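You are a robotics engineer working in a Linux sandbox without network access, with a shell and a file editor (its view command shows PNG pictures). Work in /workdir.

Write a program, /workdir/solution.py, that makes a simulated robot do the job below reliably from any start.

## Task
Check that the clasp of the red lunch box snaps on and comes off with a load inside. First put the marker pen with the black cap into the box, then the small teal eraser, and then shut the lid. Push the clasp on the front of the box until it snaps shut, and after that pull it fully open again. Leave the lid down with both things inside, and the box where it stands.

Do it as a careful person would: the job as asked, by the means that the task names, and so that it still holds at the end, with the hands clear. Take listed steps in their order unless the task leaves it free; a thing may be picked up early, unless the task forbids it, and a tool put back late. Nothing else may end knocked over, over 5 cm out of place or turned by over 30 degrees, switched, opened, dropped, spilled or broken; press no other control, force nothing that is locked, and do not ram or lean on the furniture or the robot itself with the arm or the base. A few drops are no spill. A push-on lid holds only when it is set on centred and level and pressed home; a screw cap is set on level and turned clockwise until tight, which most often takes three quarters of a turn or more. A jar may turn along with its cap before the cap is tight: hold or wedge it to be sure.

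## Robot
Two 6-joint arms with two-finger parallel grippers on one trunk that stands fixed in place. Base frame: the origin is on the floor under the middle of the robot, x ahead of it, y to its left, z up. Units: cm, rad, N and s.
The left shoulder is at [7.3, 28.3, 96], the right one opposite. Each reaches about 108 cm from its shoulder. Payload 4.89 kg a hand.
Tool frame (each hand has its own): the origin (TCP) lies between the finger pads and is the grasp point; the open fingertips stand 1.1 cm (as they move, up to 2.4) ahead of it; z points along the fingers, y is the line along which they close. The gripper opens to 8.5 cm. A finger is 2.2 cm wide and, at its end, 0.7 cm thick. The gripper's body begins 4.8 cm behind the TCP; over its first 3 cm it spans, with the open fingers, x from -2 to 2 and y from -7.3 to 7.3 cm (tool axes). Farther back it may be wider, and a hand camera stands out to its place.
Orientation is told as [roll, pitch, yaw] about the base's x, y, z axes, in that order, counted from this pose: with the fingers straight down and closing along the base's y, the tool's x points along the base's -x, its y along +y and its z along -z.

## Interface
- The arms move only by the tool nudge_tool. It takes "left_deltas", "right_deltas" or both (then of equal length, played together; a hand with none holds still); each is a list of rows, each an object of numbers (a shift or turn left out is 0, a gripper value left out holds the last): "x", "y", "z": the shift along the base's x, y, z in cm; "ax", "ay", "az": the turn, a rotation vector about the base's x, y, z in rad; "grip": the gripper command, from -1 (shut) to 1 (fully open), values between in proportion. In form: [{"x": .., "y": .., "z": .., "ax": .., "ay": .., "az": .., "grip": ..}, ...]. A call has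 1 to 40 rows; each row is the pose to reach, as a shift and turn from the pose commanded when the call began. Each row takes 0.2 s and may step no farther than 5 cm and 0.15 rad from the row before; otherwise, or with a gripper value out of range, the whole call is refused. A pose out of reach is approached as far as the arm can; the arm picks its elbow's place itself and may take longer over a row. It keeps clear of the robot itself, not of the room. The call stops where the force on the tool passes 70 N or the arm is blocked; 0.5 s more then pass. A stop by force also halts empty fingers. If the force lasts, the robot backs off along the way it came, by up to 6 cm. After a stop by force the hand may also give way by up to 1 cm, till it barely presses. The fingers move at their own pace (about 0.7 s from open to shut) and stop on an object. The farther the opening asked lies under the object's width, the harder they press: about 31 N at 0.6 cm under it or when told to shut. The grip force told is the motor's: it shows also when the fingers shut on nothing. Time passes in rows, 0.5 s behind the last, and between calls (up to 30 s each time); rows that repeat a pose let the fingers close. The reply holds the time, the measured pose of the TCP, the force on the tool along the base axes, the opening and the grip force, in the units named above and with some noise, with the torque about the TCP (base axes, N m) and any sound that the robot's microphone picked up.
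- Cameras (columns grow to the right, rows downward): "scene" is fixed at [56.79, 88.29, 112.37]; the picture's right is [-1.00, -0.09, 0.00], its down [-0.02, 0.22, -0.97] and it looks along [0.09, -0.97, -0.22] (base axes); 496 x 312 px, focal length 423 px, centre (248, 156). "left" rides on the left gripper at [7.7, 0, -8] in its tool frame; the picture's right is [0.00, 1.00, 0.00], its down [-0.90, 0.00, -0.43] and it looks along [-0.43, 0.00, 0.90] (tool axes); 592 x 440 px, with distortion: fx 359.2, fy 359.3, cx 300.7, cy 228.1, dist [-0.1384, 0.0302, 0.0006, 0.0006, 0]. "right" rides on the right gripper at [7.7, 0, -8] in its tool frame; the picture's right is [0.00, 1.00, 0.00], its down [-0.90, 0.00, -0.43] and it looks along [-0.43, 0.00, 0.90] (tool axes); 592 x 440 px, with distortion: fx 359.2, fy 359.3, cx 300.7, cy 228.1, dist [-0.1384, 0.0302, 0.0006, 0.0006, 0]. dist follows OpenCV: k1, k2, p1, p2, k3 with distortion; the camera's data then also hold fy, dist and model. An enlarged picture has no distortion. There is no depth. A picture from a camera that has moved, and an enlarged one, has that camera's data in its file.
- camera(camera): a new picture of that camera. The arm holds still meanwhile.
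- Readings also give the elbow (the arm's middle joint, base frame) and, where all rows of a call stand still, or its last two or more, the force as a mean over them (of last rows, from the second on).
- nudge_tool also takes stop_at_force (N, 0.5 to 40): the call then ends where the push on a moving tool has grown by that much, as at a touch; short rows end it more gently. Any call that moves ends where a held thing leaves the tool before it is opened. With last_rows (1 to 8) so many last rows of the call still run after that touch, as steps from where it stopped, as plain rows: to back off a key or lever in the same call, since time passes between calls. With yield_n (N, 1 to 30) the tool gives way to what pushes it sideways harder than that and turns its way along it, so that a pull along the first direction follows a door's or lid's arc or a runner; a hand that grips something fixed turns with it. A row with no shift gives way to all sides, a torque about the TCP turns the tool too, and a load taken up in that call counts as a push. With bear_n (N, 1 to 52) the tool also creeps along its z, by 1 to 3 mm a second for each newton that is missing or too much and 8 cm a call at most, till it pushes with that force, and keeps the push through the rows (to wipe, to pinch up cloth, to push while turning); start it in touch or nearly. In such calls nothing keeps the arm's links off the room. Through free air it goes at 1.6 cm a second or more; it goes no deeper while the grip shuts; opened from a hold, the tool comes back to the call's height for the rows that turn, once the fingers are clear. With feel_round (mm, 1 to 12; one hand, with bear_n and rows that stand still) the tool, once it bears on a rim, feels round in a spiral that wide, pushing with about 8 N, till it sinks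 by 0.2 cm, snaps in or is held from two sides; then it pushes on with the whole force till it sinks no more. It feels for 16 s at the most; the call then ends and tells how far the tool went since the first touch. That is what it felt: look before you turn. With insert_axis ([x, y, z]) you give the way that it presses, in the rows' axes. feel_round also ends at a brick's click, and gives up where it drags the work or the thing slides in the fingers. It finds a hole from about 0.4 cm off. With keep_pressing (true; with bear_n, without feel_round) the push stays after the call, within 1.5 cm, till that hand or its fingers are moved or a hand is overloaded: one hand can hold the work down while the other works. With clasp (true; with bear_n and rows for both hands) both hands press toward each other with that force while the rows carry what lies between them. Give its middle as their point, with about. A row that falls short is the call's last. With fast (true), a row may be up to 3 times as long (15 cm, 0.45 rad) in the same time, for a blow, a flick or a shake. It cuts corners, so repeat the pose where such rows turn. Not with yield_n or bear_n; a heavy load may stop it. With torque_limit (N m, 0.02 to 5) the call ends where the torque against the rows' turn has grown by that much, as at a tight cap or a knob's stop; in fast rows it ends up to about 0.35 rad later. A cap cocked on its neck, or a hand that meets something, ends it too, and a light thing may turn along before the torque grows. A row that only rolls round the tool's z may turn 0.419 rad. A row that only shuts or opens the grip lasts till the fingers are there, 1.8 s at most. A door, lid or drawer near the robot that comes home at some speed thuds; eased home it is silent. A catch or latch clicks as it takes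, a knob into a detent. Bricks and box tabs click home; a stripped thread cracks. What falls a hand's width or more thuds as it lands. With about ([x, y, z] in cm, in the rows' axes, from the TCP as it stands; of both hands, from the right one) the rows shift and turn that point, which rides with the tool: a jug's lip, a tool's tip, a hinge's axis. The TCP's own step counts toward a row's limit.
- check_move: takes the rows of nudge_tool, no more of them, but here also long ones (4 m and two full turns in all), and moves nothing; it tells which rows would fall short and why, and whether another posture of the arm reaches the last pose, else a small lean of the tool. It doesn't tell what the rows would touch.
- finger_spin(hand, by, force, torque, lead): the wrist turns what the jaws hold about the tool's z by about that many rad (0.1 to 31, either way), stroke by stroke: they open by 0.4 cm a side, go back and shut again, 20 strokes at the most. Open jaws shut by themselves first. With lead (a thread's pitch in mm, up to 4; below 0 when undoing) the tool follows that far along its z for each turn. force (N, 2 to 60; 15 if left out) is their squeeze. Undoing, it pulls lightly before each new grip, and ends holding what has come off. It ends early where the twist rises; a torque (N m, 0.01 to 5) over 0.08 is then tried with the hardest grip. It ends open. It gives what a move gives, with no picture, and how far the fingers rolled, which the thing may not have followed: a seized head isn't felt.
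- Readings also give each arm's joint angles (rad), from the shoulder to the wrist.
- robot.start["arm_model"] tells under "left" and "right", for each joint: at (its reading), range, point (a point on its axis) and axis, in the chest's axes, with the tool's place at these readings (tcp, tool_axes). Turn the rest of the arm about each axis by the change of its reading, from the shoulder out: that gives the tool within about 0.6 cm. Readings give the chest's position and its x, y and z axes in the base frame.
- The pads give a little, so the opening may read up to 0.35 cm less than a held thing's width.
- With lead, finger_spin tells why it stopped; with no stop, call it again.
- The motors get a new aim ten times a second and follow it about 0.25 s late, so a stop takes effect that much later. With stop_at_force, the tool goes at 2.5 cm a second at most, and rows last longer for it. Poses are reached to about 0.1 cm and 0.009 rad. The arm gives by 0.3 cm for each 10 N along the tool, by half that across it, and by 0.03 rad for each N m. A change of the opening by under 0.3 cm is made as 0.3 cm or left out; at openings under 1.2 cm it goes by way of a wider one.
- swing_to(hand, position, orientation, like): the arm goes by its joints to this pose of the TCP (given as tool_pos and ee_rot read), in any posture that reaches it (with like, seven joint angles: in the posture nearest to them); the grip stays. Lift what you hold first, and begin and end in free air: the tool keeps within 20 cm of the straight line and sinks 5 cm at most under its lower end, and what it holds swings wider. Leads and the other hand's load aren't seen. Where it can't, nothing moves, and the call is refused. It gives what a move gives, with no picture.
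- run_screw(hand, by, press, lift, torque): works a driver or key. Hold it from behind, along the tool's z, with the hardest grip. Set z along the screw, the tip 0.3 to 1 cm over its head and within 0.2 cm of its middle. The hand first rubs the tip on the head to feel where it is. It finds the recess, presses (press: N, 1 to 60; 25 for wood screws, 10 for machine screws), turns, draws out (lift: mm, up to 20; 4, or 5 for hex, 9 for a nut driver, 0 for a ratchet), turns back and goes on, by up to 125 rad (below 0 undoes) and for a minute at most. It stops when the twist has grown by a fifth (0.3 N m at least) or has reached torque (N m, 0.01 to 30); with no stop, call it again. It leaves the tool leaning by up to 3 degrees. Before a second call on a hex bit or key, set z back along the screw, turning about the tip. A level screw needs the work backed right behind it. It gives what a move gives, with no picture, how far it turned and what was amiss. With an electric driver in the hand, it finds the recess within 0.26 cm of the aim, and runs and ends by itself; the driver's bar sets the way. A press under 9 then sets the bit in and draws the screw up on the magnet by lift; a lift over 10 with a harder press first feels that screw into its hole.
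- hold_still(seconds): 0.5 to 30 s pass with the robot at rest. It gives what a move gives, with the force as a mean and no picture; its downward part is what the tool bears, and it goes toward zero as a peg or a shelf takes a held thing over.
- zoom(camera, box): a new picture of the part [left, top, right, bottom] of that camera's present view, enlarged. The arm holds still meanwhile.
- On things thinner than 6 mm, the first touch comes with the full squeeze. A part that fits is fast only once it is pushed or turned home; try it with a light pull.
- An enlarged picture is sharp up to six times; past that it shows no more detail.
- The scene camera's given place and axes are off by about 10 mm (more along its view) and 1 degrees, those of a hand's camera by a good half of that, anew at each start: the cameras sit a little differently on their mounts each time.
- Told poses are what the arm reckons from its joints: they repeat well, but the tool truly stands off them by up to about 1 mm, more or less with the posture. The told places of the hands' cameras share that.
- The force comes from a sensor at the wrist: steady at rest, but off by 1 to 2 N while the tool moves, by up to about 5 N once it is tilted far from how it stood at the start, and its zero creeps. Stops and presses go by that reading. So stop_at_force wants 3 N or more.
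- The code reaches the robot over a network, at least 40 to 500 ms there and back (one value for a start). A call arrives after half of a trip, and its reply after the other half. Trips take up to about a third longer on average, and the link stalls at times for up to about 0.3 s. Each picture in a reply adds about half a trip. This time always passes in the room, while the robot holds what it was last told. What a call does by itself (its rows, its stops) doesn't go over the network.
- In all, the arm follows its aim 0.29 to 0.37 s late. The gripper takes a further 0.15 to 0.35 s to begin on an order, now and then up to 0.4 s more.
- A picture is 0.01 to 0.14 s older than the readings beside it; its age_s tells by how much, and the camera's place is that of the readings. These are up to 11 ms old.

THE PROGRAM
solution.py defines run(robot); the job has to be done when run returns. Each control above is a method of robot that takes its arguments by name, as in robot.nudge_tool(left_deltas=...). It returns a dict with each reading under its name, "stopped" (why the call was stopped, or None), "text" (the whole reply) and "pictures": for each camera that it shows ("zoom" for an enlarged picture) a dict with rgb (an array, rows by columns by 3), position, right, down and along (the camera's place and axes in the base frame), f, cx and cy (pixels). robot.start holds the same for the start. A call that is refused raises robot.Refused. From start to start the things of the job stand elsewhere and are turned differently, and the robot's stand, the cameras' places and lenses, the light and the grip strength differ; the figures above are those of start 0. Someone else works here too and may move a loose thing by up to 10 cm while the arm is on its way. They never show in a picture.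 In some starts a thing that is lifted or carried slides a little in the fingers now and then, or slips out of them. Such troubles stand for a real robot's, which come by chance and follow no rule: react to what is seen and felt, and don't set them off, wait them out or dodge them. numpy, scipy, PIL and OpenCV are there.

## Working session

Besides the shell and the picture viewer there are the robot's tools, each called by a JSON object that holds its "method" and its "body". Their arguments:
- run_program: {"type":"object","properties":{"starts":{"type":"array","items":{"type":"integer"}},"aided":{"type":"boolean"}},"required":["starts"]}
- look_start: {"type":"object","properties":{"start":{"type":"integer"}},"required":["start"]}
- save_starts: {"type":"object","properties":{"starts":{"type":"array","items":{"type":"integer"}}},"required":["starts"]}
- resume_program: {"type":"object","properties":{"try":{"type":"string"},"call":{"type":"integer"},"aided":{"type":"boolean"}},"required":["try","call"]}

Start 0 reads:
time_s: 0.0
left_tool_pos: [61.49, 33.83, 111.56]
left_ee_rot: [0.0, 0.0, 0.0]
left_wrist_force: [0.0, 0.0, 0.0]
left_moment: [0.0, 0.0, 0.0]
left_grip_width: 8.5
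left_grasp_force: 0.0
left_joint angles: [-0.094, 0.126, 0.0, 1.506, 1.632, 1.571, -0.096]
left_elbow: [11.38, 41.8, 138.2]
right_tool_pos: [46.49, -9.58, 118.39]
right_ee_rot: [0.0, 0.0, 0.0]
right_wrist_force: [0.0, 0.0, 0.0]
right_moment: [0.0, 0.0, 0.0]
right_grip_width: 8.5
right_grasp_force: 0.0
right_joint angles: [0.414, 0.026, 0.0, 1.44, 1.466, 1.571, 0.414]
right_elbow: [6.7, -40.91, 138.51]
chest position: [-0.0, 0.0, 95.99]
chest axes: [[1.0, 0.0, 0.0], [0.0, 1.0, 0.0], [0.0, 0.0, 1.0]]
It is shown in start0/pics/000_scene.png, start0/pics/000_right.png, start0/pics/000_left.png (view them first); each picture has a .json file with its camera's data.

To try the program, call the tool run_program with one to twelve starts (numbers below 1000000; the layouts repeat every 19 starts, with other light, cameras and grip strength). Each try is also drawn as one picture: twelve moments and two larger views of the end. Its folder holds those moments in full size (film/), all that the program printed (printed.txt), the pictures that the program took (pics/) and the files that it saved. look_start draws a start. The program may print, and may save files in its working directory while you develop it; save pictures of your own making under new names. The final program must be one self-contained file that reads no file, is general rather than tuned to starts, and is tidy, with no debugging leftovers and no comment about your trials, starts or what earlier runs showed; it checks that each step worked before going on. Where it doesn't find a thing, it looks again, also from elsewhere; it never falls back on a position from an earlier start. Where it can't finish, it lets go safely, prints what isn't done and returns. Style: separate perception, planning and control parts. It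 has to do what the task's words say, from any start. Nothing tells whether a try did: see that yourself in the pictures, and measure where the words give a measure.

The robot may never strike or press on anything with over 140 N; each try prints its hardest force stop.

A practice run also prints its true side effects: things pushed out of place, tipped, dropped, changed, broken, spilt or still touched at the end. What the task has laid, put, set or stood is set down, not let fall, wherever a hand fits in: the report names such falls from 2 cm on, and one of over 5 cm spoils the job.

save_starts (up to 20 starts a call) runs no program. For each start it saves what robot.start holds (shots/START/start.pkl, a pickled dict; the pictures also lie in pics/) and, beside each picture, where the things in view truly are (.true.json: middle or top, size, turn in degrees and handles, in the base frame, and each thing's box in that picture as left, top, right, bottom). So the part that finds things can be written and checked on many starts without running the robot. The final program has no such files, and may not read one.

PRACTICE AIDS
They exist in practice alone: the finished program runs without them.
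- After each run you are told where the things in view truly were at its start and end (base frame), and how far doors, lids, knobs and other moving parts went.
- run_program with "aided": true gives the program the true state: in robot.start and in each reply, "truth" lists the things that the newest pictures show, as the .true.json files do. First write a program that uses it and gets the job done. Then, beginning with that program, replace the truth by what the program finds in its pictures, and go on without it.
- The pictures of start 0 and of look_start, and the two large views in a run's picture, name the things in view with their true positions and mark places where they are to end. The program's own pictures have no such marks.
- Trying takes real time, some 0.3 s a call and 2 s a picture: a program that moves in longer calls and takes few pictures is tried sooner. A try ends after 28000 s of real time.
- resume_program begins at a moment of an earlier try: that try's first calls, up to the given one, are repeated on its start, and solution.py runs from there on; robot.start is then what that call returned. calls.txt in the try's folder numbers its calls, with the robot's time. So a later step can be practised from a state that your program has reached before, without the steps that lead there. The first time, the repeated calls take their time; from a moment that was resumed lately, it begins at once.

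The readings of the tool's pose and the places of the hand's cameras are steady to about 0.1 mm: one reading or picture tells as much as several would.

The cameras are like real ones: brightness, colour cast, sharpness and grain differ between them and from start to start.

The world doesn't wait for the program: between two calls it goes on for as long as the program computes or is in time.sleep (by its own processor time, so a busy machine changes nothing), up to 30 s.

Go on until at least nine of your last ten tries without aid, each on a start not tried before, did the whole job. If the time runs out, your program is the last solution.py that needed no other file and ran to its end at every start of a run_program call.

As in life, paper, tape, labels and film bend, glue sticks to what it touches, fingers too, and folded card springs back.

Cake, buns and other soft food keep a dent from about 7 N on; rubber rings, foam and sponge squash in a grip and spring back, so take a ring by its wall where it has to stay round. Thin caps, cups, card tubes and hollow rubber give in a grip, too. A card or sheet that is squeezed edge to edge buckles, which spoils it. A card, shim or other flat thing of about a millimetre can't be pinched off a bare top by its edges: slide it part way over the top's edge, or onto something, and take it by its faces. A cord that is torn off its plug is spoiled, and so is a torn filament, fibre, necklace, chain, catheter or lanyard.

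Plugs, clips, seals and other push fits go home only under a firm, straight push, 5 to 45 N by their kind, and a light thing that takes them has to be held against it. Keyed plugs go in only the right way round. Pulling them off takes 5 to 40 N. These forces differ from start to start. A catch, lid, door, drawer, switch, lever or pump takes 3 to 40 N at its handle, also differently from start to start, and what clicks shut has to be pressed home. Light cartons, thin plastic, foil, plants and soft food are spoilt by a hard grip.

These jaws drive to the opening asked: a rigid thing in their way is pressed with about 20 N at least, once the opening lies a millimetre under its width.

```bash
cd /workdir; ls -laR . | head -50; for f in start0/pics/*.json; do echo $f; cat $f; echo; done; nproc; python3 -V; pip list 2>/dev/null
```

```text
.:
total 16
drwxr-xr-x  4 agent agent 4096 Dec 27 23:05 .
drwxr-xr-x 22 root  root  4096 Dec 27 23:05 ..
drwxr-xr-x  2 agent agent 4096 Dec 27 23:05 pics
drwxr-xr-x  3 agent agent 4096 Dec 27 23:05 start0

./pics:
total 8
drwxr-xr-x 2 agent agent 4096 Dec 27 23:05 .
drwxr-xr-x 4 agent agent 4096 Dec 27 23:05 ..

./start0:
total 12
drwxr-xr-x 3 agent agent 4096 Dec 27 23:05 .
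drwxr-xr-x 4 agent agent 4096 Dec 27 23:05 ..
drwxr-xr-x 2 agent agent 4096 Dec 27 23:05 pics

./start0/pics:
total 912
drwxr-xr-x 2 agent agent   4096 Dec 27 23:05 .
drwxr-xr-x 3 agent agent   4096 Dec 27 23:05 ..
-rw-r--r-- 1 agent agent    271 Jan  1  1970 000_left.json
-rw-r--r-- 1 agent agent 304282 Jan  1  1970 000_left.png
-rw-r--r-- 1 agent agent    270 Jan  1  1970 000_right.json
-rw-r--r-- 1 agent agent 352324 Jan  1  1970 000_right.png
-rw-r--r-- 1 agent agent    197 Jan  1  1970 000_scene.json
-rw-r--r-- 1 agent agent 249549 Jan  1  1970 000_scene.png
start0/pics/000_left.json
{"position": [53.81, 33.75, 119.57], "right": [0.0001, 1.0, 0.0003], "down": [0.9026, -0.0002, 0.4304], "along": [0.4304, 0.0002, -0.9026], "f": 359.2, "cx": 300.7, "cy": 228.1, "fy": 359.3, "dist": [-0.1384, 0.0302, 0.0006, 0.0006, 0], "model": "radial", "age_s": 0.035}
start0/pics/000_right.json
{"position": [38.8, -9.58, 126.39], "right": [0.0007, 1.0, 0.0011], "down": [0.9025, -0.0012, 0.4308], "along": [0.4308, 0.0007, -0.9025], "f": 359.2, "cx": 300.7, "cy": 228.1, "fy": 359.3, "dist": [-0.1384, 0.0302, 0.0006, 0.0006, 0], "model": "radial", "age_s": 0.025}
start0/pics/000_scene.json
{"position": [56.79, 88.29, 112.37], "right": [-0.9958, -0.0916, 0.0], "down": [-0.0206, 0.2239, -0.9744], "along": [0.0893, -0.9703, -0.2248], "f": 422.7, "cx": 248.0, "cy": 156.0, "age_s": 0.043}
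2
Python 3.13.15
```

View /workdir/start0/pics/000_scene.png

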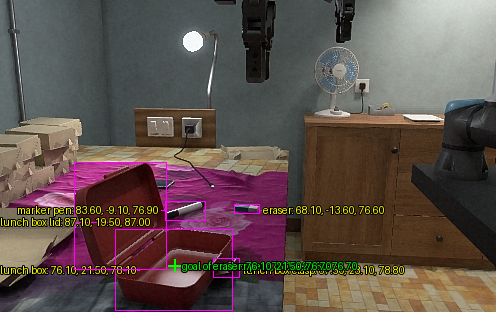

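View /workdir/start0/pics/000_right.png

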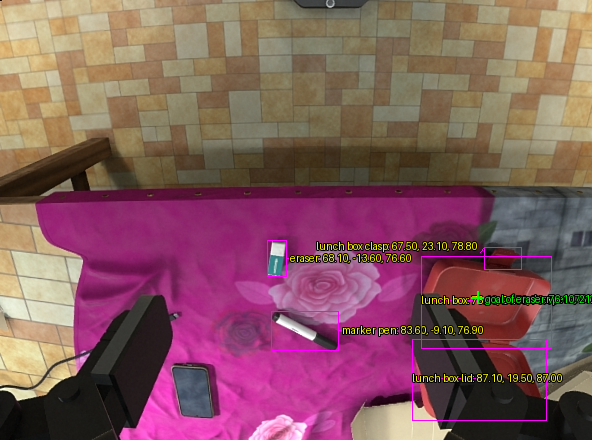

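View /workdir/start0/pics/000_left.png

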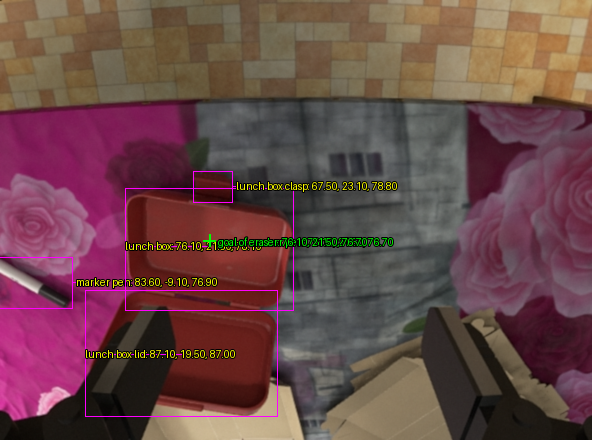

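{"method": "save_starts", "body": {"starts": [0,1,2,3,4,5,6,7,8,9,10,11,12,13,14,15,16,17,18]}}

```text
shots/0: start.pkl, pics/000_scene.true.json, pics/000_right.true.json, pics/000_left.true.json
shots/1: start.pkl, pics/000_scene.true.json, pics/000_right.true.json, pics/000_left.true.json
shots/2: start.pkl, pics/000_scene.true.json, pics/000_right.true.json, pics/000_left.true.json
shots/3: start.pkl, pics/000_scene.true.json, pics/000_right.true.json, pics/000_left.true.json
shots/4: start.pkl, pics/000_scene.true.json, pics/000_right.true.json, pics/000_left.true.json
shots/5: start.pkl, pics/000_scene.true.json, pics/000_right.true.json, pics/000_left.true.json
shots/6: start.pkl, pics/000_scene.true.json, pics/000_right.true.json, pics/000_left.true.json
shots/7: start.pkl, pics/000_scene.true.json, pics/000_right.true.json, pics/000_left.true.json
shots/8: start.pkl, pics/000_scene.true.json, pics/000_right.true.json, pics/000_left.true.json
shots/9: start.pkl, pics/000_scene.true.json, pics/000_right.true.json, pics/000_left.true.json
shots/10: start.pkl, pics/000_scene.true.json, pics/000_right.true.json, pics/000_left.true.json
shots/11: start.pkl, pics/000_scene.true.json, pics/000_right.true.json, pics/000_left.true.json
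shots/12: start.pkl, pics/000_scene.true.json, pics/000_right.true.json, pics/000_left.true.json
shots/13: start.pkl, pics/000_scene.true.json, pics/000_right.true.json, pics/000_left.true.json
shots/14: start.pkl, pics/000_scene.true.json, pics/000_right.true.json, pics/000_left.true.json
shots/15: start.pkl, pics/000_scene.true.json, pics/000_right.true.json, pics/000_left.true.json
shots/16: start.pkl, pics/000_scene.true.json, pics/000_right.true.json, pics/000_left.true.json
shots/17: start.pkl, pics/000_scene.true.json, pics/000_right.true.json, pics/000_left.true.json
shots/18: start.pkl, pics/000_scene.true.json, pics/000_right.true.json, pics/000_left.true.json
```

```bash
cd /workdir; ls -R shots/0; cat shots/0/pics/000_right.true.json; echo; python3 -c "
import pickle
s=pickle.load(open('shots/0/start.pkl','rb'))
for k,v in s.items():
    if k=='pictures':
        for c,p in v.items(): print(c,{kk:(vv if kk!='rgb' else vv.shape) for kk,vv in p.items()})
    else: print(k,v)
"; python3 -c "
import numpy, scipy, cv2, PIL; print(numpy.__version__, scipy.__version__, cv2.__version__, PIL.__version__)"; python3 -c "import matplotlib"
```

```text
shots/0:
pics
start.pkl

shots/0/pics:
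000_left.json
000_left.png
000_left.true.json
000_right.json
000_right.png
000_right.true.json
000_scene.json
000_scene.png
000_scene.true.json
{"time_s": 0.0, "things": [{"name": "marker pen", "centre": [83.6, -9.1, 76.9], "size": [13.5, 2.0, 1.8], "yaw": 56.0, "tilt": 0, "foot_top_z": [76.0, 77.8], "box": [271, 311, 338, 350]}, {"name": "lunch box", "centre": [76.1, 21.5, 78.1], "size": [21.0, 13.8, 4.3], "yaw": -100.0, "tilt": 0, "foot_top_z": [76.0, 80.3], "box": [421, 256, 551, 348]}, {"name": "eraser", "centre": [68.1, -13.6, 76.6], "size": [6.2, 2.2, 1.2], "yaw": 170.0, "tilt": 0, "foot_top_z": [76.0, 77.2], "box": [267, 240, 286, 276]}, {"name": "lunch box lid", "centre": [87.1, 19.5, 87.0], "handles": [[87.3, 19.4, 94.1]], "moves": "turns", "axis": [0.18, 0.98, 0.0], "pivot": [83.1, 20.2, 80.4], "now": 105.0, "shut_open": [0.0, 105.0], "box": [412, 339, 546, 420]}, {"name": "lunch box clasp", "centre": [67.5, 23.1, 78.8], "handles": [[66.0, 23.4, 78.7]], "moves": "turns", "axis": [-0.18, -0.98, 0.0], "pivot": [69.1, 22.8, 78.8], "now": 70.1, "shut_open": [0.0, 80.0], "box": [484, 247, 521, 269]}]}
stopped None
text time_s: 0.0
left_tool_pos: [61.49, 33.83, 111.56]
left_ee_rot: [0.0, 0.0, 0.0]
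left_wrist_force: [0.0, 0.0, 0.0]
left_moment: [0.0, 0.0, 0.0]
left_grip_width: 8.5
left_grasp_force: 0.0
left_joint angles: [-0.094, 0.126, 0.0, 1.506, 1.632, 1.571, -0.096]
left_elbow: [11.38, 41.8, 138.2]
right_tool_pos: [46.49, -9.58, 118.39]
right_ee_rot: [0.0, 0.0, 0.0]
right_wrist_force: [0.0, 0.0, 0.0]
right_moment: [0.0, 0.0, 0.0]
right_grip_width: 8.5
right_grasp_force: 0.0
right_joint angles: [0.414, 0.026, 0.0, 1.44, 1.466, 1.571, 0.414]
right_elbow: [6.7, -40.91, 138.51]
chest position: [-0.0, 0.0, 95.99]
chest axes: [[1.0, 0.0, 0.0], [0.0, 1.0, 0.0], [0.0, 0.0, 1.0]]
time_s 0.0
left_tool_pos [61.49, 33.83, 111.56]
left_ee_rot [0.0, 0.0, 0.0]
left_wrist_force [0.0, 0.0, 0.0]
left_moment [0.0, 0.0, 0.0]
left_grip_width 8.5
left_grasp_force 0.0
left_joint angles [-0.094, 0.126, 0.0, 1.506, 1.632, 1.571, -0.096]
left_elbow [11.38, 41.8, 138.2]
right_tool_pos [46.49, -9.58, 118.39]
right_ee_rot [0.0, 0.0, 0.0]
right_wrist_force [0.0, 0.0, 0.0]
right_moment [0.0, 0.0, 0.0]
right_grip_width 8.5
right_grasp_force 0.0
right_joint angles [0.414, 0.026, 0.0, 1.44, 1.466, 1.571, 0.414]
right_elbow [6.7, -40.91, 138.51]
chest position [-0.0, 0.0, 95.99]
chest axes [[1.0, 0.0, 0.0], [0.0, 1.0, 0.0], [0.0, 0.0, 1.0]]
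scene {'position': array([ 56.79,  88.29, 112.37]), 'right': array([-0.9958, -0.0916,  0.    ]), 'down': array([-0.0206,  0.2239, -0.9744]), 'along': array([ 0.0893, -0.9703, -0.2248]), 'f': 422.7, 'cx': 248.0, 'cy': 156.0, 'age_s': 0.043, 'rgb': (312, 496, 3)}
right {'position': array([ 38.8 ,  -9.58, 126.39]), 'right': array([7.0e-04, 1.0e+00, 1.1e-03]), 'down': array([ 0.9025, -0.0012,  0.4308]), 'along': array([ 4.308e-01,  7.000e-04, -9.025e-01]), 'f': 359.2, 'cx': 300.7, 'cy': 228.1, 'fy': 359.3, 'dist': array([-0.1384,  0.0302,  0.0006,  0.0006,  0.    ]), 'model': 'radial', 'age_s': 0.025, 'rgb': (440, 592, 3)}
left {'position': array([ 53.81,  33.75, 119.57]), 'right': array([1.e-04, 1.e+00, 3.e-04]), 'down': array([ 9.026e-01, -2.000e-04,  4.304e-01]), 'along': array([ 4.304e-01,  2.000e-04, -9.026e-01]), 'f': 359.2, 'cx': 300.7, 'cy': 228.1, 'fy': 359.3, 'dist': array([-0.1384,  0.0302,  0.0006,  0.0006,  0.    ]), 'model': 'radial', 'age_s': 0.035, 'rgb': (440, 592, 3)}
arm_model {'left': {'at': [-0.09512, 0.12619, 0.0, 1.50587, 1.63206, 1.57062, -0.09512], 'range': [[-2.96706, 2.96706], [-1.65806, 1.95477], [0.0, 0.0], [0.03491, 2.86234], [-1.15192, 4.76475], [-2.96706, 2.96706], [-3.05433, 3.05433]], 'point': [[6.0, 42.0, 0.0], [7.31, 28.26, 0.0], [7.31, 28.26, 0.0], [11.39, 41.81, 42.16], [50.34, 45.52, 39.76], [51.55, 32.88, 39.76], [61.5, 33.83, 29.76]], 'axis': [[0.0, 0.0, -1.0], [-0.0949, 0.9955, 0.0], [0.0, 0.0, 0.0], [-0.0949, 0.9955, 0.0], [0.0949, -0.9955, 0.0], [0.9955, 0.0949, 0.0], [0.0, 0.0002, 1.0]], 'slides': [False, False, False, False, False, False, False], 'tcp': [61.5, 33.83, 15.56], 'tool_axes': [[-1.0, 0.0001, 0.0], [0.0001, 1.0, -0.0002], [0.0, -0.0002, -1.0]]}, 'right': {'at': [0.41347, 0.02618, 0.0, 1.43937, 1.46608, 1.57027, 0.41417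], 'range': [[-2.96706, 2.96706], [-1.65806, 1.95477], [0.0, 0.0], [0.03491, 2.86234], [-1.15192, 4.76475], [-2.96706, 2.96706], [-3.05433, 3.05433]], 'point': [[6.0, -42.0, 0.0], [0.46, -29.36, 0.0], [0.46, -29.36, 0.0], [6.74, -40.91, 42.49], [42.44, -25.25, 46.6], [37.34, -13.62, 46.6], [46.5, -9.59, 36.61]], 'axis': [[0.0, 0.0, 1.0], [-0.4018, 0.9157, 0.0], [0.0, 0.0, 0.0], [-0.4018, 0.9157, 0.0], [0.4018, -0.9157, 0.0], [-0.9157, -0.4018, -0.0005], [0.0002, 0.0006, -1.0]], 'slides': [False, False, False, False, False, False, False], 'tcp': [46.5, -9.58, 22.4], 'tool_axes': [[-1.0, 0.0007, -0.0002], [0.0007, 1.0, 0.0006], [0.0002, 0.0006, -1.0]]}}
2.3.5 1.16.1 4.12.0 12.3.0Traceback (most recent call last):
  File "<string>", line 1, in <module>
    import matplotlib
ModuleNotFoundError: No module named 'matplotlib'
```

```bash
cd /workdir; mkdir -p tmp; cat > tmp/mont.py <<'E'
import sys
from PIL import Image, ImageDraw
def mont(files,out,cols=3,scale=1.0,labels=None):
    ims=[Image.open(f).convert('RGB') if isinstance(f,str) else Image.fromarray(f) for f in files]
    w=max(i.width for i in ims);h=max(i.height for i in ims)
    w2,h2=int(w*scale),int(h*scale)
    rows=(len(ims)+cols-1)//cols
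    M=Image.new('RGB',(w2*cols,h2*rows))
    for k,i in enumerate(ims):
        i=i.resize((int(i.width*scale),int(i.height*scale)),Image.LANCZOS)
        if labels: ImageDraw.Draw(i).text((3,3),str(labels[k]),fill=(255,255,0))
        M.paste(i,((k%cols)*w2,(k//cols)*h2))
    M.save(out)
if __name__=='__main__':
    mont(sys.argv[4:],sys.argv[1],int(sys.argv[2]),float(sys.argv[3]),labels=[a[-28:] for a in sys.argv[4:]])
E
for c in scene left right; do python3 tmp/mont.py tmp/m_$c.png 4 0.8 $(for i in $(seq 0 18); do echo shots/$i/pics/000_$c.png; done); done
```

```text
(no output)
```

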